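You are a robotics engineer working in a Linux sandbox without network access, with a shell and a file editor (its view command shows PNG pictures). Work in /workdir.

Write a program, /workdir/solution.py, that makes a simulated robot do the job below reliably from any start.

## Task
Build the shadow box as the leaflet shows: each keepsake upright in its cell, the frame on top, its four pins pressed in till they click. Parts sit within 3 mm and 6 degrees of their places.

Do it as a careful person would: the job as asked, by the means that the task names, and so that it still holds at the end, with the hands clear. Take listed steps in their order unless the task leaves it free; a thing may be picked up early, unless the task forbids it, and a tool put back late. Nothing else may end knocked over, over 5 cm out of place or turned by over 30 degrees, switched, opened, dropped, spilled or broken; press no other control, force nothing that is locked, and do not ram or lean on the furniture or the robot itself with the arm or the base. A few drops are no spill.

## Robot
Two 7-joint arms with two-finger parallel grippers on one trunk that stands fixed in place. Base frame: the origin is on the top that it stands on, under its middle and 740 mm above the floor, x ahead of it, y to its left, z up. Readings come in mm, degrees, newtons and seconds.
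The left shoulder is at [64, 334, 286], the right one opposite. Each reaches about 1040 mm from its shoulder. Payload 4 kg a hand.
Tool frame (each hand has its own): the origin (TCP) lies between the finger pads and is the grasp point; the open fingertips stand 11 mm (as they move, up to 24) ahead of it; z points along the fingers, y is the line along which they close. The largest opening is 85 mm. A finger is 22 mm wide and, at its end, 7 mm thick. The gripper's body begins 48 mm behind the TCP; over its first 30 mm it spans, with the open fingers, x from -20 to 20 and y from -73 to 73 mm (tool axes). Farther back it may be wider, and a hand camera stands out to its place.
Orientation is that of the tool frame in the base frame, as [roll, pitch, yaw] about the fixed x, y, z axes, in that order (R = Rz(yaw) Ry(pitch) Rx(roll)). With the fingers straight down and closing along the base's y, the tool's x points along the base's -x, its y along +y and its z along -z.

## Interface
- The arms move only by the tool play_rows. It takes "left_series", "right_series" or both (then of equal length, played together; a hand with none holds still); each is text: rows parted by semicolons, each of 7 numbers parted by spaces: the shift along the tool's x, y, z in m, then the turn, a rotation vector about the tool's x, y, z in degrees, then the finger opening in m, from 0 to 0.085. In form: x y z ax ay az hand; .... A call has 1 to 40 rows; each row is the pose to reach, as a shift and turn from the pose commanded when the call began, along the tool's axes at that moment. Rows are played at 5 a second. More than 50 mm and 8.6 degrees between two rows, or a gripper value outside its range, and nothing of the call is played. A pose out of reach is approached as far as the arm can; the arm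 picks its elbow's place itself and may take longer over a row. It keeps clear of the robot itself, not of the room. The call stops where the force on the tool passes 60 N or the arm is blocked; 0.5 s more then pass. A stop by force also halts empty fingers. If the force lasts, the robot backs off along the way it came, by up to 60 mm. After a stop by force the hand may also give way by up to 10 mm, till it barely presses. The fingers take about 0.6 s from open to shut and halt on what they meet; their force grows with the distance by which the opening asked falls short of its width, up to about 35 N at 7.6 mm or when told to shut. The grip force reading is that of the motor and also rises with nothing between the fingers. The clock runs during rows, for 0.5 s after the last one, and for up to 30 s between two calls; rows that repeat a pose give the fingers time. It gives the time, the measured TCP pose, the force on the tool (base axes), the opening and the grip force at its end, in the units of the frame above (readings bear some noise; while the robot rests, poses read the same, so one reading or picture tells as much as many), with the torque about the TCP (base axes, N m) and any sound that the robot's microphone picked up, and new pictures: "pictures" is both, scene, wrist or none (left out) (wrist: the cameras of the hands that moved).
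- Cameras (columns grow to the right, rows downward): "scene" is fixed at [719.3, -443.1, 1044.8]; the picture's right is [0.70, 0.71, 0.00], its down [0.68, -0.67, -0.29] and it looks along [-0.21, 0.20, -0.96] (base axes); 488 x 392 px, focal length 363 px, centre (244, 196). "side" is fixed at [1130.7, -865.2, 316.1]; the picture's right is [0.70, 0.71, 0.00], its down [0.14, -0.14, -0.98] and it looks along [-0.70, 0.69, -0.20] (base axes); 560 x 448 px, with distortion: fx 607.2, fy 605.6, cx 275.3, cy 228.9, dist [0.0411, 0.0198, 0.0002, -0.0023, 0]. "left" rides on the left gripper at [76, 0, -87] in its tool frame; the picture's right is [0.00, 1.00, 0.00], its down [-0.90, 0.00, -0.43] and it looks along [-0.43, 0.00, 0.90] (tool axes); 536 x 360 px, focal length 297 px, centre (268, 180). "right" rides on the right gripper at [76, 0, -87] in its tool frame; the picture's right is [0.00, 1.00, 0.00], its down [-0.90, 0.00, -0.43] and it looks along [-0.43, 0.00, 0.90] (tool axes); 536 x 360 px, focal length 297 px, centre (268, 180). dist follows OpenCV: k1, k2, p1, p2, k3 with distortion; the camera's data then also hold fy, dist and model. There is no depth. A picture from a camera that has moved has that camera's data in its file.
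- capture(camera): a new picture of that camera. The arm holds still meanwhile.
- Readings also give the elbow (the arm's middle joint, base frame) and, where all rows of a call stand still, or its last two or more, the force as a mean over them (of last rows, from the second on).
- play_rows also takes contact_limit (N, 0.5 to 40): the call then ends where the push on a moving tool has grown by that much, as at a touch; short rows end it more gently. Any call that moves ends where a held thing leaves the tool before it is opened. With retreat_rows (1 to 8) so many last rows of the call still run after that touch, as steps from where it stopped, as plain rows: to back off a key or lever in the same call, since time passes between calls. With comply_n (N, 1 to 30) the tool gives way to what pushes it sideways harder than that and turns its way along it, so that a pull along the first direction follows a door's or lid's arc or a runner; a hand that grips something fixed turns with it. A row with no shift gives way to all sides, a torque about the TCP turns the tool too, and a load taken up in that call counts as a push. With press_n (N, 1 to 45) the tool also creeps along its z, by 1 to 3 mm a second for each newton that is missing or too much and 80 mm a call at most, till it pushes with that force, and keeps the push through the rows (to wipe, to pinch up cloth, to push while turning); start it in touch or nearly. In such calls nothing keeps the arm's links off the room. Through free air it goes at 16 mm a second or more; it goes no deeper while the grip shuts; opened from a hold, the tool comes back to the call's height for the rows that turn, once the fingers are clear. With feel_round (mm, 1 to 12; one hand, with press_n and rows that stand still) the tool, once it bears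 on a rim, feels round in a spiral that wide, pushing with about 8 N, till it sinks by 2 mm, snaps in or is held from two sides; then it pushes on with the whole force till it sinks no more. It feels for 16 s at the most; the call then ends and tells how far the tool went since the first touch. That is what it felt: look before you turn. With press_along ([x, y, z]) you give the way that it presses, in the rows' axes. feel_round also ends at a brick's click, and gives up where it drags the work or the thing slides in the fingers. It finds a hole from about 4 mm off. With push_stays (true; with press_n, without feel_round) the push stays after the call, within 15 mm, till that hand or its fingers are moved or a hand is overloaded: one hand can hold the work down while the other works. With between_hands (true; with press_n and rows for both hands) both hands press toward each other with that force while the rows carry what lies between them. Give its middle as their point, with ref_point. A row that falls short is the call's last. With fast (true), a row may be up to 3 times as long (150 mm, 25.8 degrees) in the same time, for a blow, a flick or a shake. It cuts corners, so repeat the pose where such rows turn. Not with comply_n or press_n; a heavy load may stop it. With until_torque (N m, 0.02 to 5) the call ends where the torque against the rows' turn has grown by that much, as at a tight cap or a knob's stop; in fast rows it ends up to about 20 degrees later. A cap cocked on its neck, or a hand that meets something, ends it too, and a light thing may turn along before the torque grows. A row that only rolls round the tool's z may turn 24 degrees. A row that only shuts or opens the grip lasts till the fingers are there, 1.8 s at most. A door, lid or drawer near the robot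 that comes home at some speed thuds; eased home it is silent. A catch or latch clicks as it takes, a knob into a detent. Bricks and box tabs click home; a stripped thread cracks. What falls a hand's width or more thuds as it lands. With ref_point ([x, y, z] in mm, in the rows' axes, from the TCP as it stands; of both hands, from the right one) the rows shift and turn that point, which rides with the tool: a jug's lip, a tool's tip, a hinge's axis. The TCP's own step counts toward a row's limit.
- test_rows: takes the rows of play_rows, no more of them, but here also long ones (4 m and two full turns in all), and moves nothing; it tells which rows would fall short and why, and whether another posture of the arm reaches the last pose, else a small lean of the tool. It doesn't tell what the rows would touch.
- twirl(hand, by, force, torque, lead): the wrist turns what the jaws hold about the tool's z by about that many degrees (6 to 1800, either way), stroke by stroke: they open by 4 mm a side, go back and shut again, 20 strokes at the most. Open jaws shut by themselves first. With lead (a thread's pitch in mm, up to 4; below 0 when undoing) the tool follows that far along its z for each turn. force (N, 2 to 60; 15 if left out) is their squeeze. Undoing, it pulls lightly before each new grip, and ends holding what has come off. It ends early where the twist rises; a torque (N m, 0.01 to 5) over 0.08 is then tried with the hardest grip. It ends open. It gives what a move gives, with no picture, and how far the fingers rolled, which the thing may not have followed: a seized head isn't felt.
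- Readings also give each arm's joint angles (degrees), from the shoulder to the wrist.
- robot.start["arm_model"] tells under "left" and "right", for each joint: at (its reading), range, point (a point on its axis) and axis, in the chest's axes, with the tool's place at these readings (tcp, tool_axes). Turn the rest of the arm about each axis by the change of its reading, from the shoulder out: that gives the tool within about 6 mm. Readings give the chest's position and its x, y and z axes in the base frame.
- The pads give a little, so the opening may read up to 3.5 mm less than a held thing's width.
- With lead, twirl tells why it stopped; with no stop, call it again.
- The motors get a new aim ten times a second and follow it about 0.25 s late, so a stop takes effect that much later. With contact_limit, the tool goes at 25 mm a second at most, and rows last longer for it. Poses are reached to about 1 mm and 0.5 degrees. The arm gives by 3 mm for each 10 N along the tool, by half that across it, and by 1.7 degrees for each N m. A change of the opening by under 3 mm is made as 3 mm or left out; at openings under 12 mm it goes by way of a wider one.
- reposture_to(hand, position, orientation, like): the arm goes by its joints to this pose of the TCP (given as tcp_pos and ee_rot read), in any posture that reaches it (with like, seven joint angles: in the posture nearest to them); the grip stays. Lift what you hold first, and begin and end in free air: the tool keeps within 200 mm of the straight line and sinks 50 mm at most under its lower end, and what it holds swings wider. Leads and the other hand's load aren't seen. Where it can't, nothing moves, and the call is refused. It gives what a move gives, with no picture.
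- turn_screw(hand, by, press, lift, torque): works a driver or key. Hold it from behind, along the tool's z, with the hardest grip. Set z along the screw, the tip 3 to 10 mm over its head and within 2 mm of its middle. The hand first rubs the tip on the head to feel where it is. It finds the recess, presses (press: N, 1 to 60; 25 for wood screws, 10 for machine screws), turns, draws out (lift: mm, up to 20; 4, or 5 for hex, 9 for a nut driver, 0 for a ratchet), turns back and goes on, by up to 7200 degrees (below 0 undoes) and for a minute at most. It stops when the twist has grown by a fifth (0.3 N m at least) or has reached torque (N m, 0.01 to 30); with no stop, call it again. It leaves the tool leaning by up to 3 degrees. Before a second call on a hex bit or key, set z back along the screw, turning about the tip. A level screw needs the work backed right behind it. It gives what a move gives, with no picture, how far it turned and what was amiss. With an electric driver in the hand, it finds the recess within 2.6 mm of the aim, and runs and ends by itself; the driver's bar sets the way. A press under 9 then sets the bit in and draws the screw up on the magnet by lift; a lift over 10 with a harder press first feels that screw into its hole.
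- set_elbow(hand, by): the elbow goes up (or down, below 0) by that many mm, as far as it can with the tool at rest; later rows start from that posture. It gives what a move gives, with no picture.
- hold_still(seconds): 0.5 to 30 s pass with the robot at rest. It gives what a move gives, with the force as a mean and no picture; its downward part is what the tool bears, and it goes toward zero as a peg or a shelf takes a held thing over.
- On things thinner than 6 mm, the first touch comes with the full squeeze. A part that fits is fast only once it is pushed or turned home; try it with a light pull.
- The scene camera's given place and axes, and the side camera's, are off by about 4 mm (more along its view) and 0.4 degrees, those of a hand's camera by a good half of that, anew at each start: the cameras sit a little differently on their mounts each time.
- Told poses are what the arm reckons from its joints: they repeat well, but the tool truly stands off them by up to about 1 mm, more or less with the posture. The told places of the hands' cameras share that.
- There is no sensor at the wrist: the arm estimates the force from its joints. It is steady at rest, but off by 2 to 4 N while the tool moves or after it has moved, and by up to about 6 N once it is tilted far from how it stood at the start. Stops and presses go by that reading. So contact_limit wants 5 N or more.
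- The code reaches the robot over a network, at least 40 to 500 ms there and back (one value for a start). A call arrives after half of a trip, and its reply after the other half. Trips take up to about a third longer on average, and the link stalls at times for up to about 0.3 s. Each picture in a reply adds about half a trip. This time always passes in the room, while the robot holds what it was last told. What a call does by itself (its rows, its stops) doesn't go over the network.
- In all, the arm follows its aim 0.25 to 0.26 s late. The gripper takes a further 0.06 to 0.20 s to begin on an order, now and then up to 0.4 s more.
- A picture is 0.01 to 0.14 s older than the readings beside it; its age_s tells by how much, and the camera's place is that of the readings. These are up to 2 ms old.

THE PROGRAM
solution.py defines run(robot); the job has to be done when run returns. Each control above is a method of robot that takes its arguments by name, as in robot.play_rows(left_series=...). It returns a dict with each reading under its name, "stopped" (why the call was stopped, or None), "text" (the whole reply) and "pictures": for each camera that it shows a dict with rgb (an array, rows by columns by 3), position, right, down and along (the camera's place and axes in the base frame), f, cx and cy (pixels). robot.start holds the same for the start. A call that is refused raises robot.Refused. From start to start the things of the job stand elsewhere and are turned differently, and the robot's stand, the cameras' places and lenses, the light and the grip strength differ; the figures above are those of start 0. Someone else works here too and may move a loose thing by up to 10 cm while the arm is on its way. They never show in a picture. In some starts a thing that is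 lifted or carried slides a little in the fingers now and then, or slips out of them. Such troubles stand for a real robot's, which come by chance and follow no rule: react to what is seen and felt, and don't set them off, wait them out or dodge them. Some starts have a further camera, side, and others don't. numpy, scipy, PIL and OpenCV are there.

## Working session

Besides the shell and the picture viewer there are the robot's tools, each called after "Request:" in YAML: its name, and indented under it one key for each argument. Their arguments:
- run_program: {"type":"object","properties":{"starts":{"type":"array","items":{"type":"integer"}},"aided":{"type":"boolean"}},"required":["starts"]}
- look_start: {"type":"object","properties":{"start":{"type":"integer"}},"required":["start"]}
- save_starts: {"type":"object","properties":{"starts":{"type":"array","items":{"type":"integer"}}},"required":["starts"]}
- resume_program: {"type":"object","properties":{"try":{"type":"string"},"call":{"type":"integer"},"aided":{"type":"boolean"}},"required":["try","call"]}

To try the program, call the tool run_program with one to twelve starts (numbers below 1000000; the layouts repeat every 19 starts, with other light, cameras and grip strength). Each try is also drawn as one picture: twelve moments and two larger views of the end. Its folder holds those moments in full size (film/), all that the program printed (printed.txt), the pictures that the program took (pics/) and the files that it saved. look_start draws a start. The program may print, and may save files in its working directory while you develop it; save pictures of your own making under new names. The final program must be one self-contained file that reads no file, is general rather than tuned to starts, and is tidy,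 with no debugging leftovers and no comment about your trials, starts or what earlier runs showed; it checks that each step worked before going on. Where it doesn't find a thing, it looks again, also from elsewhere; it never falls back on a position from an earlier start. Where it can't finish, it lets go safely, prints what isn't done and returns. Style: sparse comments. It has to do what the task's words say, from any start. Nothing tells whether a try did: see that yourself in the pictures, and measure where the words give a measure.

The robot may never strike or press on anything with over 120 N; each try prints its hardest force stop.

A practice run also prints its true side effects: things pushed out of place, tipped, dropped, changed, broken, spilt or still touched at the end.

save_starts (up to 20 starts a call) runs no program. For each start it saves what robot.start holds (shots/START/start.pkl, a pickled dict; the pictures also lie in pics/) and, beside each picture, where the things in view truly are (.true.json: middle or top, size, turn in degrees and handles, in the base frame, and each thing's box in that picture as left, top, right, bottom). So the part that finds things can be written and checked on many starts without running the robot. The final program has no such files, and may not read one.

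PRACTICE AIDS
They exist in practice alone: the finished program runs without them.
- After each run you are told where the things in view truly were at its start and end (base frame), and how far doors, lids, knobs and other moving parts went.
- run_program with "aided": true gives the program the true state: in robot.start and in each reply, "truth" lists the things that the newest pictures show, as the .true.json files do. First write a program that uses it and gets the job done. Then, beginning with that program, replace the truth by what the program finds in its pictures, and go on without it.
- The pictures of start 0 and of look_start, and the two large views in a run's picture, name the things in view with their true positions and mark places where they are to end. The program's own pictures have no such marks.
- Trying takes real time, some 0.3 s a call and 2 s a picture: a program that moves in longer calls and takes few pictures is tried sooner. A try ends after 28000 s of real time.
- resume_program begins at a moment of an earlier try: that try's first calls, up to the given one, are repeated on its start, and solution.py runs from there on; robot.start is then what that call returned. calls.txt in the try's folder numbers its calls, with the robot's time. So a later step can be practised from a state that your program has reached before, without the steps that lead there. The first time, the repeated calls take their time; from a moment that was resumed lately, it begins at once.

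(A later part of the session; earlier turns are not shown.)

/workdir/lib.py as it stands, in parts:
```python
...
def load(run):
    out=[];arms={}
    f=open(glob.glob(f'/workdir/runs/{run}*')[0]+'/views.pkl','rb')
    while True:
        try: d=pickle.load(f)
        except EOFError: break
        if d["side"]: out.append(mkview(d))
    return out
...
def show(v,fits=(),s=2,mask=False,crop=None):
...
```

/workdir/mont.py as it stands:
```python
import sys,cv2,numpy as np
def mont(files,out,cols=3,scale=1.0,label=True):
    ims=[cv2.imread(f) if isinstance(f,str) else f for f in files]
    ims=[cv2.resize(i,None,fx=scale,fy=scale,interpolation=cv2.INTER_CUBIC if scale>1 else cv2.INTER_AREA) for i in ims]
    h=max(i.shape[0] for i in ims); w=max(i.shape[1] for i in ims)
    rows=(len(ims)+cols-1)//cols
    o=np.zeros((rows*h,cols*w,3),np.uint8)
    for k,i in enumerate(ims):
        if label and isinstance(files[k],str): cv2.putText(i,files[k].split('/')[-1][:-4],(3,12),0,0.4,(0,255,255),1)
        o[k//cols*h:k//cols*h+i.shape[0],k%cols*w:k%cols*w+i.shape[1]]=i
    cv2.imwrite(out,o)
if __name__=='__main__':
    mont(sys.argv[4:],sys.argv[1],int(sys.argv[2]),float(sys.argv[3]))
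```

Request:
run_program:
  starts: [0,16,2,7,10,17]

```text
start 0: the program ran to its end; ended at 127 s after 75 calls; force stops 0; side effects: sb long1 is still touched; picture: runs/022_start0/film.png
truly, at the start (base frame, mm): keepsake case middle [508.0, -192.0, 18.0], turned 0.0 degrees; lighthouse tile middle [239.0, -167.0, 19.0], turned -72.0 degrees; star tile middle [349.0, -108.0, 17.0], turned -5.0 degrees; boat tile middle [150.0, -320.0, 17.0], turned 105.0 degrees; compass tile middle [163.0, -128.0, 17.0], turned -1.0 degrees; heart tile middle [333.0, -282.0, 18.0], turned 2.0 degrees; bottle tile middle [196.0, 47.0, 10.0], turned -98.0 degrees; house tile middle [242.0, -296.0, 18.0], turned -141.0 degrees; photo tile middle [333.0, -205.0, 17.0], turned -3.0 degrees; spool tile middle [130.0, -228.0, 20.0], turned -99.0 degrees; long divider middle [746.0, -340.0, 17.0], turned 0.0 degrees; short divider middle [746.0, -274.0, 17.0], turned 0.0 degrees; long divider middle [746.0, -307.0, 17.0], turned 0.0 degrees; short divider middle [746.0, -241.0, 17.0], turned 0.0 degrees; glazed frame middle [737.0, -95.0, 20.0], turned -7.0 degrees; corner pin middle [142.0, -74.0, 15.0], turned 168.0 degrees
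truly, at the end (base frame, mm): keepsake case middle [473.0, -193.0, 18.0], turned 4.0 degrees; lighthouse tile middle [236.0, -167.0, 19.0], turned -71.0 degrees; star tile middle [342.0, -107.0, 17.0], turned -6.0 degrees; boat tile middle [148.0, -321.0, 17.0], turned 106.0 degrees; compass tile middle [160.0, -129.0, 17.0], turned 0.0 degrees; heart tile middle [331.0, -281.0, 18.0], turned 3.0 degrees; bottle tile middle [196.0, 47.0, 10.0], turned -98.0 degrees; house tile middle [240.0, -296.0, 18.0], turned -140.0 degrees; photo tile middle [330.0, -204.0, 17.0], turned -2.0 degrees; spool tile middle [127.0, -229.0, 20.0], turned -98.0 degrees; long divider middle [746.0, -337.0, 17.0], turned 0.0 degrees; short divider middle [746.0, -271.0, 17.0], turned 0.0 degrees; long divider middle [476.0, -166.0, 47.0], turned -176.0 degrees; short divider middle [746.0, -238.0, 17.0], turned 0.0 degrees; glazed frame middle [737.0, -92.0, 20.0], turned -7.0 degrees; corner pin middle [138.0, -74.0, 15.0], turned 75.0 degrees

start 16: the program ran to its end; ended at 225 s after 134 calls; force stops 0; side effects: sb pin1 on the floor; tile board is still touched; sb star is still touched; tile board does not stay where it was left; picture: runs/022_start16/film.png
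truly, at the start (base frame, mm): keepsake case middle [563.0, -182.0, 18.0], turned -2.0 degrees; lighthouse tile middle [298.0, -205.0, 19.0], turned -3.0 degrees; star tile middle [402.0, -76.0, 19.0], turned 19.0 degrees; boat tile middle [192.0, -304.0, 18.0], turned -64.0 degrees; compass tile middle [266.0, -115.0, 17.0], turned -31.0 degrees; heart tile middle [383.0, -282.0, 18.0], turned 2.0 degrees; bottle tile middle [310.0, 5.0, 10.0], turned -103.0 degrees; house tile middle [310.0, -307.0, 18.0], turned 93.0 degrees; photo tile middle [407.0, -205.0, 17.0], turned -176.0 degrees; spool tile middle [213.0, -205.0, 20.0], turned 0.0 degrees; long divider middle [792.0, -318.0, 17.0], turned 0.0 degrees; short divider middle [792.0, -252.0, 17.0], turned 0.0 degrees; long divider middle [792.0, -285.0, 17.0], turned 0.0 degrees; short divider middle [792.0, -219.0, 17.0], turned 0.0 degrees; glazed frame middle [793.0, -108.0, 20.0], turned 0.0 degrees; corner pin middle [168.0, -72.0, 9.0], turned 176.0 degrees
truly, at the end (base frame, mm): keepsake case middle [584.0, -181.0, 18.0], turned 0.0 degrees; lighthouse tile middle [524.0, -132.0, 17.0], turned 1.0 degrees; star tile middle [565.0, -141.0, 310.0], turned -10.0 degrees; boat tile middle [237.0, -270.0, 10.0], turned -100.0 degrees; compass tile middle [234.0, -328.0, 9.0], turned 0.0 degrees; heart tile middle [426.0, -347.0, 10.0], turned -29.0 degrees; bottle tile middle [310.0, 5.0, 10.0], turned -103.0 degrees; house tile middle [381.0, -311.0, 10.0], turned 71.0 degrees; photo tile middle [404.0, -356.0, 22.0], turned 154.0 degrees; spool tile middle [287.0, -275.0, 14.0], turned -79.0 degrees; long divider middle [583.0, -156.0, 19.0], turned 1.0 degrees; short divider middle [613.0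, -181.0, 19.0], turned 90.0 degrees; long divider middle [584.0, -207.0, 19.0], turned 1.0 degrees; short divider middle [554.0, -182.0, 19.0], turned 90.0 degrees; glazed frame middle [794.0, -105.0, 20.0], turned 0.0 degrees; corner pin middle [159.0, -73.0, 15.0], turned -174.0 degrees

start 2: the program ran to its end; ended at 132 s after 67 calls; force stops 0; side effects: sb long1 is still touched; picture: runs/022_start2/film.png
truly, at the start (base frame, mm): keepsake case middle [515.0, -172.0, 18.0], turned -82.0 degrees; lighthouse tile middle [248.0, -205.0, 19.0], turned -3.0 degrees; star tile middle [333.0, -128.0, 17.0], turned 0.0 degrees; boat tile middle [163.0, -282.0, 18.0], turned 3.0 degrees; compass tile middle [116.0, -83.0, 15.0], turned 39.0 degrees; heart tile middle [329.0, -305.0, 18.0], turned -169.0 degrees; bottle tile middle [181.0, 17.0, 10.0], turned -6.0 degrees; house tile middle [247.0, -320.0, 18.0], turned 38.0 degrees; photo tile middle [333.0, -205.0, 17.0], turned -3.0 degrees; spool tile middle [163.0, -205.0, 20.0], turned 0.0 degrees; long divider middle [758.0, -328.0, 17.0], turned 2.0 degrees; short divider middle [755.0, -262.0, 17.0], turned 2.0 degrees; long divider middle [756.0, -295.0, 17.0], turned 2.0 degrees; short divider middle [754.0, -229.0, 17.0], turned 2.0 degrees; glazed frame middle [749.0, -118.0, 20.0], turned 2.0 degrees; corner pin middle [112.0, -220.0, 6.0], turned -160.0 degrees
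truly, at the end (base frame, mm): keepsake case middle [512.0, -177.0, 18.0], turned -83.0 degrees; lighthouse tile middle [248.0, -205.0, 19.0], turned -3.0 degrees; star tile middle [333.0, -128.0, 17.0], turned 0.0 degrees; boat tile middle [163.0, -282.0, 18.0], turned 3.0 degrees; compass tile middle [116.0, -83.0, 15.0], turned 39.0 degrees; heart tile middle [329.0, -305.0, 18.0], turned -169.0 degrees; bottle tile middle [181.0, 17.0, 10.0], turned -6.0 degrees; house tile middle [247.0, -320.0, 18.0], turned 38.0 degrees; photo tile middle [333.0, -205.0, 17.0], turned -3.0 degrees; spool tile middle [163.0, -205.0, 20.0], turned 0.0 degrees; long divider middle [758.0, -330.0, 17.0], turned 2.0 degrees; short divider middle [755.0, -264.0, 17.0], turned 2.0 degrees; long divider middle [484.0, -183.0, 61.0], turned 98.0 degrees; short divider middle [754.0, -231.0, 17.0], turned 2.0 degrees; glazed frame middle [749.0, -120.0, 20.0], turned 2.0 degrees; corner pin middle [112.0, -220.0, 6.0], turned -160.0 degrees

start 7: the program ran to its end; ended at 132 s after 77 calls; force stops 0; side effects: sb long1 is still touched; picture: runs/022_start7/film.png
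truly, at the start (base frame, mm): keepsake case middle [548.0, -195.0, 18.0], turned -1.0 degrees; lighthouse tile middle [298.0, -205.0, 19.0], turned -3.0 degrees; star tile middle [383.0, -128.0, 17.0], turned 0.0 degrees; boat tile middle [165.0, -293.0, 16.0], turned 51.0 degrees; compass tile middle [286.0, -117.0, 17.0], turned -38.0 degrees; heart tile middle [376.0, -319.0, 17.0], turned -148.0 degrees; bottle tile middle [190.0, 20.0, 10.0], turned -96.0 degrees; house tile middle [298.0, -282.0, 18.0], turned 1.0 degrees; photo tile middle [383.0, -205.0, 17.0], turned -3.0 degrees; spool tile middle [213.0, -205.0, 20.0], turned 0.0 degrees; long divider middle [792.0, -317.0, 17.0], turned -1.0 degrees; short divider middle [793.0, -251.0, 17.0], turned -1.0 degrees; long divider middle [793.0, -284.0, 17.0], turned -1.0 degrees; short divider middle [794.0, -218.0, 17.0], turned -1.0 degrees; glazed frame middle [795.0, -107.0, 20.0], turned -1.0 degrees; corner pin middle [154.0, -88.0, 7.0], turned 88.0 degrees
truly, at the end (base frame, mm): keepsake case middle [551.0, -196.0, 18.0], turned -1.0 degrees; lighthouse tile middle [298.0, -205.0, 19.0], turned -3.0 degrees; star tile middle [383.0, -128.0, 17.0], turned 0.0 degrees; boat tile middle [165.0, -293.0, 16.0], turned 51.0 degrees; compass tile middle [286.0, -117.0, 17.0], turned -38.0 degrees; heart tile middle [376.0, -319.0, 17.0], turned -148.0 degrees; bottle tile middle [190.0, 20.0, 10.0], turned -96.0 degrees; house tile middle [298.0, -282.0, 18.0], turned 1.0 degrees; photo tile middle [383.0, -205.0, 17.0], turned -3.0 degrees; spool tile middle [213.0, -205.0, 20.0], turned 0.0 degrees; long divider middle [792.0, -318.0, 17.0], turned -1.0 degrees; short divider middle [793.0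, -251.0, 17.0], turned -1.0 degrees; long divider middle [548.0, -171.0, 46.0], turned -1.0 degrees; short divider middle [794.0, -218.0, 17.0], turned -1.0 degrees; glazed frame middle [795.0, -107.0, 20.0], turned -1.0 degrees; corner pin middle [154.0, -88.0, 7.0], turned 88.0 degrees

start 10: the program ran to its end; ended at 90 s after 55 calls; force stops 0; side effects: sb long1 is still touched; picture: runs/022_start10/film.png
truly, at the start (base frame, mm): keepsake case middle [558.0, -199.0, 18.0], turned 2.0 degrees; lighthouse tile middle [298.0, -205.0, 19.0], turned -3.0 degrees; star tile middle [408.0, -109.0, 17.0], turned 2.0 degrees; boat tile middle [170.0, -310.0, 17.0], turned -41.0 degrees; compass tile middle [177.0, -126.0, 17.0], turned 118.0 degrees; heart tile middle [383.0, -258.0, 18.0], turned 116.0 degrees; bottle tile middle [166.0, -25.0, 16.0], turned -22.0 degrees; house tile middle [292.0, -307.0, 18.0], turned 106.0 degrees; photo tile middle [405.0, -173.0, 17.0], turned 176.0 degrees; spool tile middle [283.0, -128.0, 20.0], turned -137.0 degrees; long divider middle [796.0, -339.0, 17.0], turned 0.0 degrees; short divider middle [796.0, -273.0, 17.0], turned 0.0 degrees; long divider middle [796.0, -306.0, 17.0], turned 0.0 degrees; short divider middle [796.0, -240.0, 17.0], turned 0.0 degrees; glazed frame middle [796.0, -129.0, 20.0], turned 0.0 degrees; corner pin middle [225.0, -191.0, 15.0], turned 56.0 degrees
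truly, at the end (base frame, mm): keepsake case middle [542.0, -182.0, 18.0], turned -3.0 degrees; lighthouse tile middle [298.0, -205.0, 19.0], turned -3.0 degrees; star tile middle [408.0, -109.0, 17.0], turned 2.0 degrees; boat tile middle [170.0, -310.0, 17.0], turned -41.0 degrees; compass tile middle [177.0, -126.0, 17.0], turned 118.0 degrees; heart tile middle [383.0, -258.0, 18.0], turned 116.0 degrees; bottle tile middle [166.0, -25.0, 16.0], turned -22.0 degrees; house tile middle [292.0, -307.0, 18.0], turned 106.0 degrees; photo tile middle [405.0, -173.0, 17.0], turned 176.0 degrees; spool tile middle [283.0, -128.0, 20.0], turned -137.0 degrees; long divider middle [796.0, -341.0, 17.0], turned 0.0 degrees; short divider middle [796.0, -275.0, 17.0], turned 0.0 degrees; long divider middle [541.0, -154.0, 58.0], turned -1.0 degrees; short divider middle [796.0, -242.0, 17.0], turned 0.0 degrees; glazed frame middle [796.0, -131.0, 20.0], turned 0.0 degrees; corner pin middle [225.0, -191.0, 15.0], turned 56.0 degrees

start 17: the program ran to its end; ended at 659 s after 364 calls; force stops 0; side effects: none; picture: runs/022_start17/film.png
truly, at the start (base frame, mm): keepsake case middle [505.0, -192.0, 18.0], turned 0.0 degrees; lighthouse tile middle [253.0, -196.0, 19.0], turned -2.0 degrees; star tile middle [337.0, -118.0, 17.0], turned 1.0 degrees; boat tile middle [179.0, -303.0, 18.0], turned -32.0 degrees; compass tile middle [167.0, -120.0, 17.0], turned 0.0 degrees; heart tile middle [363.0, -261.0, 18.0], turned 90.0 degrees; bottle tile middle [252.0, -119.0, 18.0], turned -1.0 degrees; house tile middle [254.0, -273.0, 18.0], turned 2.0 degrees; photo tile middle [338.0, -195.0, 17.0], turned -2.0 degrees; spool tile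 middle [108.0, -211.0, 17.0], turned 157.0 degrees; long divider middle [746.0, -339.0, 17.0], turned 0.0 degrees; short divider middle [746.0, -273.0, 17.0], turned 0.0 degrees; long divider middle [746.0, -306.0, 17.0], turned 0.0 degrees; short divider middle [746.0, -240.0, 17.0], turned 0.0 degrees; glazed frame middle [742.0, -107.0, 20.0], turned -22.0 degrees; corner pin middle [197.0, -68.0, 14.0], turned -136.0 degrees
truly, at the end (base frame, mm): keepsake case middle [490.0, -198.0, 18.0], turned 2.0 degrees; lighthouse tile middle [428.0, -150.0, 17.0], turned 1.0 degrees; star tile middle [490.0, -147.0, 15.0], turned 2.0 degrees; boat tile middle [547.0, -145.0, 16.0], turned 2.0 degrees; compass tile middle [431.0, -201.0, 15.0], turned 2.0 degrees; heart tile middle [491.0, -197.0, 16.0], turned 2.0 degrees; bottle tile middle [549.0, -196.0, 16.0], turned 2.0 degrees; house tile middle [434.0, -250.0, 16.0], turned 2.0 degrees; photo tile middle [492.0, -249.0, 15.0], turned 2.0 degrees; spool tile middle [551.0, -246.0, 18.0], turned 0.0 degrees; long divider middle [491.0, -223.0, 19.0], turned 2.0 degrees; short divider middle [520.0, -196.0, 19.0], turned 92.0 degrees; long divider middle [489.0, -172.0, 19.0], turned -178.0 degrees; short divider middle [461.0, -199.0, 19.0], turned 92.0 degrees; glazed frame middle [742.0, -108.0, 20.0], turned -22.0 degrees; corner pin middle [196.0, -68.0, 15.0], turned -136.0 degrees
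```

```bash
cd /workdir
for s in 0 2; do echo == $s; cut -c1-175 runs/022_start$s/log.txt | sed -n '4,40p' | grep -v "^   (3, -2.2"; done
```

```text
== 0
rack [ 753. -254.   20.]
dividers [(157, array([ 745.12, -238.8 ,   30.  ,   -0.32,    0.04])), (157, array([ 744.58, -271.29,   30.  ,   -0.26,    0.04])), (181, array([ 748.04, -303.78,   29.98,   -
   at t 53.20 at [ 745.  -303.2   41.6] err [ 0.18 -0.55 -0.01  0.04  0.01 -0.1 ] F [0.  1.1 2. ] w 17.60  
   gripped t 54.70 at [ 745.1 -304.2   41.9] err [ 0.38  0.45 -0.25 -0.19  0.01 -0.01] F [ 0.4 -1.3  0.7] w 2.90  
  in hand [-0.   -0.06 -0.01  0.    0.   -0.2 ] 0.76
  case moved [-29.96  -0.57  -3.17   0.01  -0.     3.47] 1.00 71.00 [5.   0.05 0.05]
  case moved [-34.58  -0.87  -2.9   -0.     0.01   3.45] 1.00 135.57 [0.08 0.06 0.05]
  in hand [-0.   -0.02 -0.01  0.    0.    0.02] 0.72
  case moved [-0.77 -0.18  0.02  0.01 -0.02  0.04] 0.99 128.67 [0.05 0.06 0.03]
   (2.6, -3.6, 0) far [-1.15 -3.29 -3.28] near [-1.14 -2.42 -0.78] F [2.  0.9 4.8] M [-0.26  0.08 -0.14]
   (1.9, -6, 0) far [-1.   -2.91 -5.03] near [-0.98 -2.46 -2.22] F [0.  0.5 4.8] M [-0.02 -0.12 -0.18]
   down t 77.60 at [ 474.  -166.1   57. ] err [ 0.37  0.7   0.14 -0.12 -0.49  0.07] F [0.9 0.8 3. ] w 2.90 stopped in row 8 (right hand): the force on the tool changed by as m
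  in hand [ 1.13  0.07 -0.01  0.    0.    0.03] 0.61
  case moved [ 0.41  0.58 -0.04 -0.   -0.    0.16] 0.99 128.78 [0.04 0.06 0.03]
   (2.6, -3.6, 0) far [-0.07  2.71 -3.26] near [-0.07  2.49 -2.66] F [ 1.3 -0.3  3.7] M [-0.02  0.18 -0.14]
   (1.9, -6, 0) far [-0.11  2.57 -3.39] near [-0.11  2.56 -3.11] F [ 1.2 -1.9  8.4] M [-0.09  0.07 -0.12]
   down t 89.50 at [ 475.7 -167.2   67.4] err [ 0.23 -0.36  0.08  0.1  -0.09 -0.  ] F [-0.3  0.6  2.3] w 2.90 stopped in row 4 (right hand): the force on the tool changed by a
  in hand [-0.    0.16 -0.01  0.    0.   -0.05] 0.53
  case moved [-0.14 -0.26 -0.24  0.   -0.01 -0.09] 0.98 128.73 [0.05 0.06 0.03]
   (2.6, -3.6, 0) far [ 0.06 -3.16 -2.51] near [ 0.06 -3.29 -2.9 ] F [-0.4  1.   3. ] M [-0.07  0.13 -0.14]
   (1.9, -6, 0) far [ 0.08 -2.91 -2.51] near [ 0.08 -3.25 -2.9 ] F [0.8 1.5 6.9] M [-0.09  0.36 -0.11]
   down t 101.40 at [ 475.8 -165.2   67.7] err [-0.09  0.92 -0.03  0.02  0.02 -0.04] F [1.6 0.9 0.7] w 2.90 stopped in row 3 (right hand): the force on the tool changed by as 
  in hand [ 0.   -0.02 -0.    0.    0.    0.14] 0.33
  case moved [-0.61 -0.31  0.3   0.01 -0.01 -0.2 ] 0.99 129.90 [0.05 0.06 0.03]
   (2.6, -3.6, 0) far [ 0.38  2.68 -2.96] near [ 0.38  2.54 -3.08] F [0.5 1.2 0.1] M [ 0.13  0.23 -0.19]
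   (1.9, -6, 0) far [ 0.22  2.36 -3.09] near [ 0.22  2.32 -3.52] F [-0.3 -0.5  5. ] M [-0.01  0.18 -0.23]
   down t 113.40 at [ 475.1 -168.    67.4] err [ 0.24 -0.67  0.09 -0.06  0.03 -0.07] F [0.3 1.4 1.5] w 2.90 stopped in row 3 (right hand): the force on the tool changed by as 
  in hand [ 0.75  0.01 -0.01  0.    0.   -0.12] 0.48
  case moved [-0.1   0.   -0.13  0.01 -0.01 -0.05] 0.99 128.73 [0.05 0.06 0.03]
   (2.6, -3.6, 0) far [ 0.4  -3.   -2.92] near [ 0.4  -2.81 -3.06] F [0.6 2.2 2.7] M [0.01 0.2  0.01]
   (1.9, -6, 0) far [ 0.41 -2.71 -2.92] near [ 0.41 -2.95 -3.06] F [-0.6  1.1  7.1] M [-0.01  0.25 -0.02]
   down t 125.20 at [ 475.4 -165.9   67.6] err [ 0.46  0.6   0.17 -0.08  0.04 -0.  ] F [0.4 1.5 1.7] w 2.90 stopped in row 4 (right hand): the force on the tool changed by as 
== 2
rack [ 759. -310.   20.]
dividers [(181, array([ 754.42, -298.26,   30.05,    2.26,    0.11])), (181, array([ 759.64, -331.85,   30.04,    2.26,    0.03]))]
   at t 62.40 at [ 751.  -298.1   41.2] err [-0.34 -0.32  0.31  0.17  0.22  0.02] F [-0.2  1.3 -0.4] w 18.30  
   gripped t 64.20 at [ 751.1 -297.9   41.4] err [-0.17 -0.51  0.16  0.21  0.22 -0.08] F [-0.4  2.2 -0.2] w 2.80  
  in hand [-2.59  0.96 -0.01 -0.    0.   -0.1 ] 0.89
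  case moved [-1.6   0.18  4.65 -0.01  0.04  0.04] 1.00 128.00 [0.04 0.06 0.03]
  in hand [-2.95  0.12 -0.01 -0.    0.   -0.09] 0.89
  case moved [-0.13  0.    0.02  0.02  0.04 -0.03] 1.00 128.69 [0.05 0.06 0.03]
   (2.6, -3.6, 0) far [ 0.08 -2.11 -3.68] near [ 0.08 -2.44 -3.6 ] F [ 0.3 -1.6 -0.7] M [ 0.2   0.05 -0.18]
   (1.9, -6, 0) far [ 0.41 -2.36 -4.52] near [ 0.41 -3.12 -5.39] F [-0.1 -2.1  0.9] M [ 0.52 -0.03 -0.04]
   down t 84.10 at [ 491.6 -176.6   58.4] err [-0.75  0.5  -0.27  0.02  0.48 -0.07] F [ 0.2 -2.   1.5] w 2.80 stopped in row 11 (right hand): the force on the tool changed by 
  in hand [ 0.92  0.06  0.    0.   -0.   -0.01] 0.91
  case moved [ 0.29 -0.04  0.39 -0.    0.02 -0.07] 1.00 126.00 [0.05 0.06 0.03]
   (2.6, -3.6, 0) far [ 1.05  2.57 -4.17] near [ 1.05  2.03 -4.49] F [-1.1 -1.4 -0.9] M [ 0.26 -0.11 -0.26]
   (1.9, -6, 0) far [ 0.73  2.3  -6.18] near [ 0.73  1.87 -6.5 ] F [-0.4 -1.1 -0.4] M [ 0.18 -0.15 -0.15]
   down t 98.80 at [ 491.1 -176.1   58.2] err [ 0.34  0.78  0.12  0.01  0.6  -0.32] F [ 0.4 -1.2  0.7] w 2.80 stopped in row 10 (right hand): the force on the tool changed by 
  in hand [ 2.72  0.02  0.01 -0.   -0.   -0.  ] 0.91
  case moved [ 0.16  0.11 -0.39 -0.    0.02  0.02] 1.00 126.00 [0.05 0.06 0.03]
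   (2.6, -3.6, 0) far [ 0.25 -3.07 -3.31] near [ 0.25 -3.1  -3.38] F [ 1.   0.1 -0.6] M [-0.09 -0.03 -0.11]
   (1.9, -6, 0) far [ 0.06 -2.34 -5.61] near [ 0.06 -2.37 -5.68] F [ 0.7 -0.7 -0.4] M [ 0.26  0.11 -0.13]
   down t 113.70 at [ 492. -179.   58.] err [-0.06  0.55 -0.02 -0.3   0.42 -0.29] F [-0.1 -1.3  0. ] w 2.80 stopped in row 10 (right hand): the force on the tool changed by as
  in hand [ 3.08  0.01  0.01 -0.   -0.   -0.04] 1.00
  case moved [-1.55 -0.05  0.26 -0.01  0.01  0.17] 1.00 127.00 [0.05 0.06 0.03]
   (2.6, -3.6, 0) far [ 0.06  2.34 -3.29] near [ 0.06  2.11 -3.72] F [-0.6 -0.7 -0.6] M [ 0.08 -0.17 -0.16]
   (1.9, -6, 0) far [ 0.16  2.23 -5.99] near [ 0.16  2.   -6.42] F [ 0.2 -1.   0.5] M [ 0.13 -0.1   0.05]
   down t 128.60 at [ 491.7 -183.5   57.9] err [ 0.2   0.35  0.07 -0.06  0.24 -0.1 ] F [ 0.9 -2.   1.5] w 2.80 stopped in row 11 (right hand): the force on the tool changed by
  in hand [ 0.   -0.08  0.    0.   -0.    0.13] 1.00
  case moved [-2.4   3.74 -0.07  0.    0.   -1.13] 0.91 107.70 [0.05 0.06 0.03]
TROUBLE divider
    t 131.10 at [ 485.2 -189.3   84.5] err [ 0.23 -0.23  0.1  -0.1   0.1  -0.14] F [ 0.2 -0.2 -1.4] w 2.80  
```

```bash
cd /workdir && for s in 0 2 7 10 16 17; do echo == $s; grep -m2 "^calibrated" runs/022_start$s/log.txt | cut -c1-150; grep "down t" runs/022_start$s/log.txt | head -3 | cut -c1-150; done; grep -n "force on the tool" runs/022_start2/trace.txt | head -1 | cut -c1-700; grep -B4 -m1 "force on the tool" runs/022_start2/trace.txt | cut -c1-130
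```

```text
== 0
calibrated [ 508.2  -191.59   36.      0.11    0.  ] [-0.75  0.16 -1.02 -0.03  0.24 -0.01] [1.28 1.27 1.26]
   down t 77.60 at [ 474.  -166.1   57. ] err [ 0.37  0.7   0.14 -0.12 -0.49  0.07] F [0.9 0.8 3. ] w 2.90 stopped in row 8 (right hand): the force on
   down t 89.50 at [ 475.7 -167.2   67.4] err [ 0.23 -0.36  0.08  0.1  -0.09 -0.  ] F [-0.3  0.6  2.3] w 2.90 stopped in row 4 (right hand): the force
   down t 101.40 at [ 475.8 -165.2   67.7] err [-0.09  0.92 -0.03  0.02  0.02 -0.04] F [1.6 0.9 0.7] w 2.90 stopped in row 3 (right hand): the force o
== 2
calibrated [ 515.04 -173.12   36.     98.02    0.  ] [ 0.29  2.82  1.37 -0.12 -0.11 -0.12] [1.04 1.06 1.08]
   down t 84.10 at [ 491.6 -176.6   58.4] err [-0.75  0.5  -0.27  0.02  0.48 -0.07] F [ 0.2 -2.   1.5] w 2.80 stopped in row 11 (right hand): the forc
   down t 98.80 at [ 491.1 -176.1   58.2] err [ 0.34  0.78  0.12  0.01  0.6  -0.32] F [ 0.4 -1.2  0.7] w 2.80 stopped in row 10 (right hand): the forc
   down t 113.70 at [ 492. -179.   58.] err [-0.06  0.55 -0.02 -0.3   0.42 -0.29] F [-0.1 -1.3  0. ] w 2.80 stopped in row 10 (right hand): the force 
== 7
calibrated [ 546.92 -195.3    36.     -0.81    0.  ] [ 0.41  2.45  1.3  -0.03  0.09  0.11] [1.18 1.13 1.15]
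   down t 79.10 at [ 543.3 -170.5   57.3] err [ 1.13 -0.05  0.41 -0.18 -0.09 -0.09] F [ 0.3  1.1 -0.4] w 2.90 stopped in row 10 (right hand): the forc
   down t 92.00 at [ 542.5 -169.9   57. ] err [ 0.97 -0.07  0.35 -0.15  0.31  0.09] F [ 0.8 -0.8  2.6] w 2.90 stopped in row 10 (right hand): the forc
   down t 104.80 at [ 542.3 -170.1   57.5] err [ 0.63 -0.86  0.23  0.    0.02  0.25] F [-2.   1.  -0.5] w 2.90 stopped in row 10 (right hand): the for
== 10
calibrated [ 558.89 -198.57   36.      2.56    0.  ] [-1.26 -0.11  0.59  0.12  0.09 -0.17] [1.19 1.13 1.12]
   down t 71.60 at [ 556.6 -172.4   72.7] err [ 0.58 -0.55  0.21  0.16  0.5   0.11] F [-0.8  0.9  0.5] w 2.90 stopped in row 3 (right hand): the force
   down t 84.70 at [ 557.7 -173.2   58.2] err [ 0.7  -0.33  0.26 -0.18  0.4  -0.05] F [ 0.3  2.  -0.6] w 2.90 stopped in row 11 (right hand): the forc
== 16
calibrated [ 562.83 -181.14   36.     -1.76    0.  ] [ 2.25  1.17 -0.55 -0.25 -0.26 -0.09] [1.21 1.18 1.16]
   down t 69.60 at [ 560.  -155.    43.3] err [ 0.74 -0.01  0.27  0.04  0.21  0.19] F [-0.9  0.6  0.3] w 3.00 stopped in row 13 (right hand): the forc
   down t 99.10 at [ 561.4 -205.    43.8] err [ 0.21  0.25  0.08 -0.06  0.22  0.21] F [-0.8  0.8  1.2] w 3.00 stopped in row 13 (right hand): the forc
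   down t 130.30 at [ 593.7 -181.6   43. ] err [ 0.62  0.84  0.23 -0.11  0.13 -0.09] F [-1.2  2.1 -1.6] w 3.00 stopped in row 13 (right hand): the for
== 17
calibrated [ 506.08 -192.19   36.      0.05    0.  ] [ 0.53 -3.09 -0.91 -0.15  0.12 -0.17] [1.14 1.17 1.23]
calibrated [ 483.46 -189.94   36.      3.18    0.  ] [ 1.07 -0.56  0.3  -0.11  0.06 -0.03] [1.12 1.13 1.13]
   down t 78.90 at [ 480.2 -166.5   43.3] err [ 0.11  0.13 -0.93  0.02  0.04 -0.04] F [ 0.2 -1.1  2.9] w 2.90  
   down t 108.80 at [ 480.9 -216.8   43.2] err [ 1.17 -0.16 -0.5  -0.11  0.08 -0.  ] F [-0.3  0.   0.6] w 2.90  
   down t 140.40 at [ 512.4 -191.    43.2] err [-0.25  0.34 -0.9  -0.11  0.12 -0.16] F [-2.4  1.   3.5] w 2.90  
30:84.1 right at [ 491.6 -176.6   58.4] rot [180.0, -20.4, 98.3] q [-17.7  46.7 -36.6 104.3   9.3  35.3  81.5] F [ 0.2 -2.   1.5] w 2.8 ["stopped in row 11 (right hand): the force on the tool changed by as much as was asked; the commanded pose now lies on the row's line, as far along as the tool got"]
73.6 right at [ 497.5 -175.3   79.6] rot [-164.9, -19.3, 93.2] q [-13.3  51.5 -35.   87.4   6.4  59.7  78.7] F [-0.4 -1.6 -0.3] w 
76.2 right at [ 500.6 -173.8   74.5] rot [-165.0, -19.4, 93.2] q [-13.   52.2 -34.9  87.    6.6  59.3  78.7] F [ 0.3 -1.   0.4] w 
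79.5 right at [ 491.4 -175.7   74.6] rot [-179.9, -19.9, 98.3] q [-17.6  44.8 -37.1 103.6   8.7  37.6  81. ] F [ 0.3 -1.6 -0.7] w 
81.1 right at [ 491.9 -175.5   73.3] rot [-179.8, -20.2, 98.4] q [-17.8  45.1 -37.2 103.6   8.6  37.5  81.2] F [-0.1 -2.1  0.9] w 
84.1 right at [ 491.6 -176.6   58.4] rot [180.0, -20.4, 98.3] q [-17.7  46.7 -36.6 104.3   9.3  35.3  81.5] F [ 0.2 -2.   1.5] w 2
```

```bash
cd /workdir && rm -f v/a.png && cat > t2.py <<'E'
from lib import *
ims=[]
for r in ('022_start2','022_start7'):
    V=load(r); H=[v for v in V if v.name=='hover']
    ims+=[show(H[0],s=1.3),show(H[-1],s=1.3)]
mont(ims,'v/a.png',2,1)
E
python3 t2.py; ls runs/022_start2/film | head -20
```

```text
00_0s.png
01_16s.png
02_30s.png
03_36s.png
04_46s.png
05_61s.png
06_72s.png
07_86s.png
08_99s.png
09_106s.png
10_121s.png
11_132s.png
```

View /workdir/v/a.png

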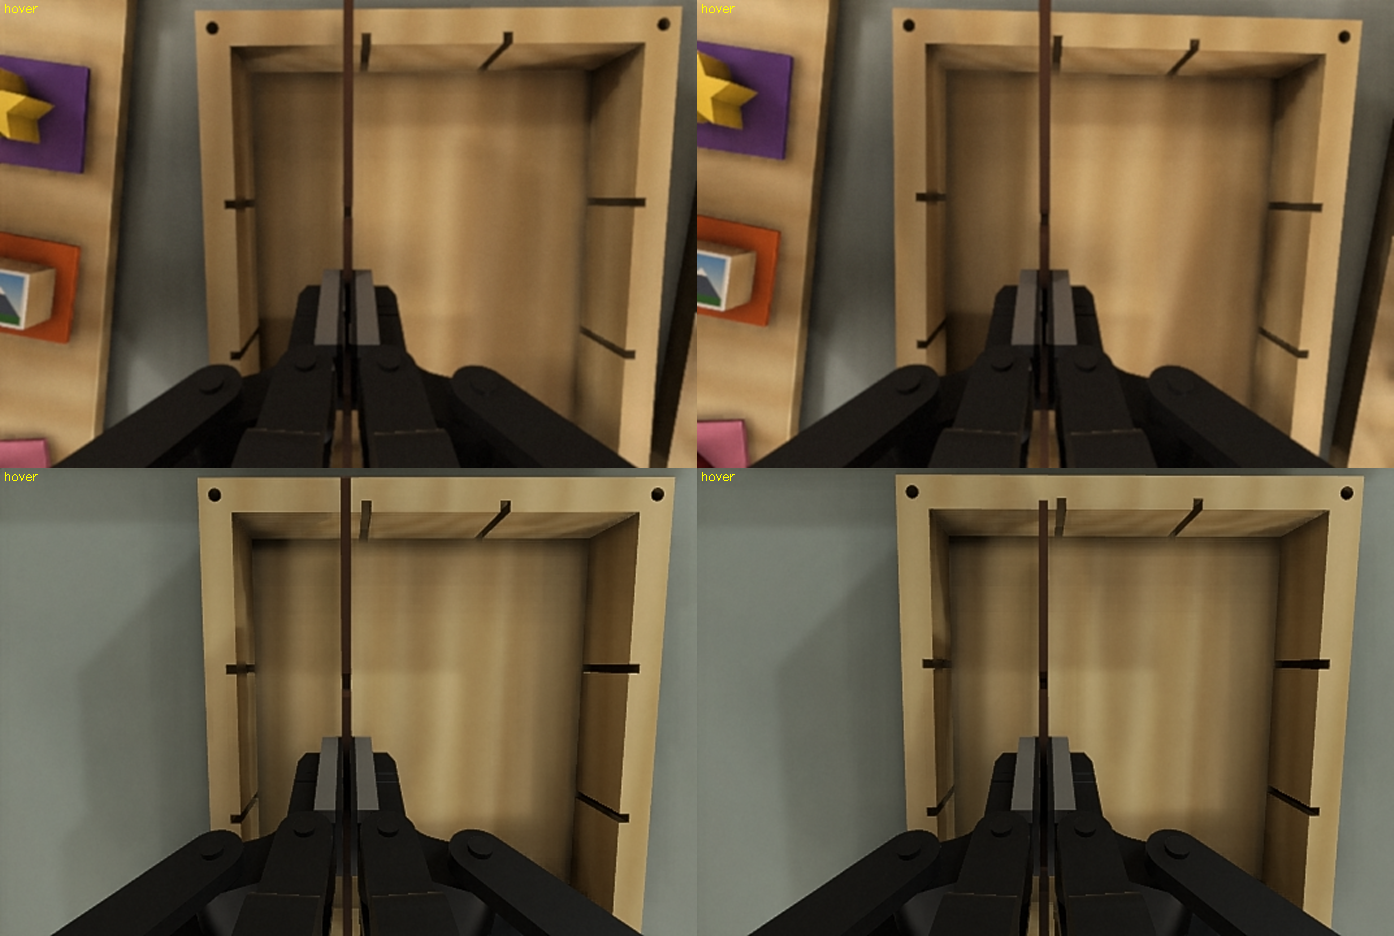

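```bash
cd /workdir && rm -f v/a.png; sed -n '/^lighthouse/,$p' runs/022_start16/log.txt | cut -c1-210; cat > t2.py <<'E'
from lib import *
V=load('022_start16'); i=[v.name for v in V].index('star')
mont([show(v,s=1.3) for v in V[i:i+2]],'v/a.png',2,1)
E
python3 t2.py; tail -6 runs/022_start16/trace.txt | cut -c1-330
```

```text
lighthouse
  located [ 298.8  -204.78    8.73   -3.09    0.3 ] 0.86
  test_rows right hand would fall short: row 15, 16 (row 15: joint 6, 7 at its end (1 is at the shoulder); short by 2.0 mm and 11.0 degrees; another posture of the arm reaches the last pose)
  plan right 0.63 0.25 19
  seen [ 297.54 -205.18    6.89   -2.84    0.25] 0.93 0.95 0.99
   in the way t 171.50 at [ 298.1 -203.7   36.1] err [ 0.19  0.54 -0.03  0.04  0.02  0.14] F [-0.2 -0.6  0.4] w 30.70 stopped in row 5 (right hand): the force on the tool changed by as muc 
SETBACK something is in the way of the lighthouse
    t 171.50 at [ 298.1 -203.7   36.1] err [ 0.19  0.54 -0.03  0.04  0.02  0.14] F [-0.2 -0.6  0.4] w 30.70 stopped in row 5 (right hand): the force on the tool changed by as muc 
  located [ 298.8  -204.67    8.62   -2.96    0.35] 0.80
  plan right 0.62 0.25 19
  seen [ 297.81 -205.02    7.36   -2.91    0.86] 0.93 0.93 1.00
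   gripped t 189.60 at [ 297.8 -203.3   36.9] err [-0.35 -0.32 -1.9  -0.14  0.01  0.15] F [-1.7  0.8  5.8] w 17.00  
  in hand [-0.27 -1.43 -2.75  2.26  2.15 -0.04] 0.95 41.00 0.48
  case moved [-0.09 -1.5   0.02  0.    0.    0.09] 1.00 55.00 [0.05 0.13 0.06]
   entered t 198.30 at [ 505.  -122.8   54.7] err [0.48 0.02 0.53 0.11 0.3  0.02] F [-1.6 -0.2 -1.3] w 17.00  
   down 0 t 200.20 at [ 505.1 -122.    36.6] err [-0.23 -0.08 -0.04  0.11  0.3   0.02] F [-1.5  0.3 -0.2] w 17.00  
   open t 201.70 at [ 505.  -121.9   36.4] err [-0.37  0.03  0.13  0.11 -0.1   0.03] F [-1.6 -0.2 -0.4] w 23.70  
  case moved [-0.61  0.62  0.24  0.    0.   -0.12] 1.00 75.00 [0.18 0.11 0.04]
  seated [-0.01 -0.99 -0.11  0.    0.01  0.39] 0.43 0.93 0.13
star
  located [403.28 -76.23   8.59  19.72   1.15] 0.64
  plan right 1.02 0.00 28.50
  seen [402.46 -75.69   9.53  19.03   7.89] 0.69 0.73 0.94
  plan right 1.02 0.00 28.50
  seen [402.56 -75.98   9.4   19.19   7.21] 0.68 0.79 0.87
   gripped t 214.60 at [399.6 -69.5  39. ] err [-0.46 -0.34  0.46 -0.2   0.14 -0.23] F [ 0.   0.2 -0.2] w 28.90  
  in hand [ 0.41 -1.24 -1.59  4.11 -3.18 -1.96] 0.86 38.00 0.46
  case moved [15.7  64.48  2.5   0.04 -0.02  2.22] 0.16 15.58 [0.55 0.29 0.24]
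  case moved [19.73 -3.76  2.45  0.04 -0.02  2.16] 0.49 65.00 [0.34 0.29 0.08]
  case moved [20.78 -2.76  0.43  0.04 -0.    2.19] 0.48 110.57 [0.14 0.1  0.06]
  case moved [20.44 -2.77  0.82  0.04 -0.01  2.21] 0.48 109.00 [0.16 0.12 0.07]
TROUBLE the case is not to be seen
    t 225.40 at [ 564.8 -133.8  334.6] err [ 0.33 -0.33 -0.21 -0.08 -0.15  0.02] F [-0.6 -0.7 -5.6] w 29.60  
214.6 right at [399.6 -69.5  39. ] rot [-178.3, -7.1, -70.7] q [  33.5   40.2  -13.2  108.3   26.8   36.8 -136.6] F [ 0.   0.2 -0.2] w 28.9 ['left_mean force: [-0.69, 0.2, 2.71]', 'right_mean force: [-0.54, -0.04, -0.68]']
216.9 right at [399.4 -70.   55.9] rot [-178.0, -7.1, -71.1] q [  32.4   38.2  -14.8  108.1   26.5   39.  -136.5] F [-1.5 -1.1 -5.1] w 28.5 []
219.1 right at [ 566.7 -122.6   77.5] rot [173.7, -7.7, -91.3] q [  18.4   52.2  -12.4   70.2   14.6   68.2 -125.2] F [-3.5  0.6 -3.4] w 29.2 []
221.8 right at [ 565.5 -127.8  183.6] rot [180.0, -9.7, -91.9] q [  20.3   41.6  -12.    70.4   16.8   74.5 -126.9] F [-0.5 -0.1 -5. ] w 29.6 ['heard: thud, thud']
223.7 right at [ 565.2 -130.8  264.6] rot [179.8, -9.8, -91.8] q [  20.    38.4  -12.9   61.2   16.1   86.8 -124.1] F [-0.2  1.4 -7.4] w 29.6 []
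225.4 right at [ 564.8 -133.8  334.6] rot [179.9, -9.8, -91.8] q [  20.9   37.2  -11.9   50.2   15.5   98.3 -121.1] F [-0.6 -0.7 -5.6] w 29.6 []
```

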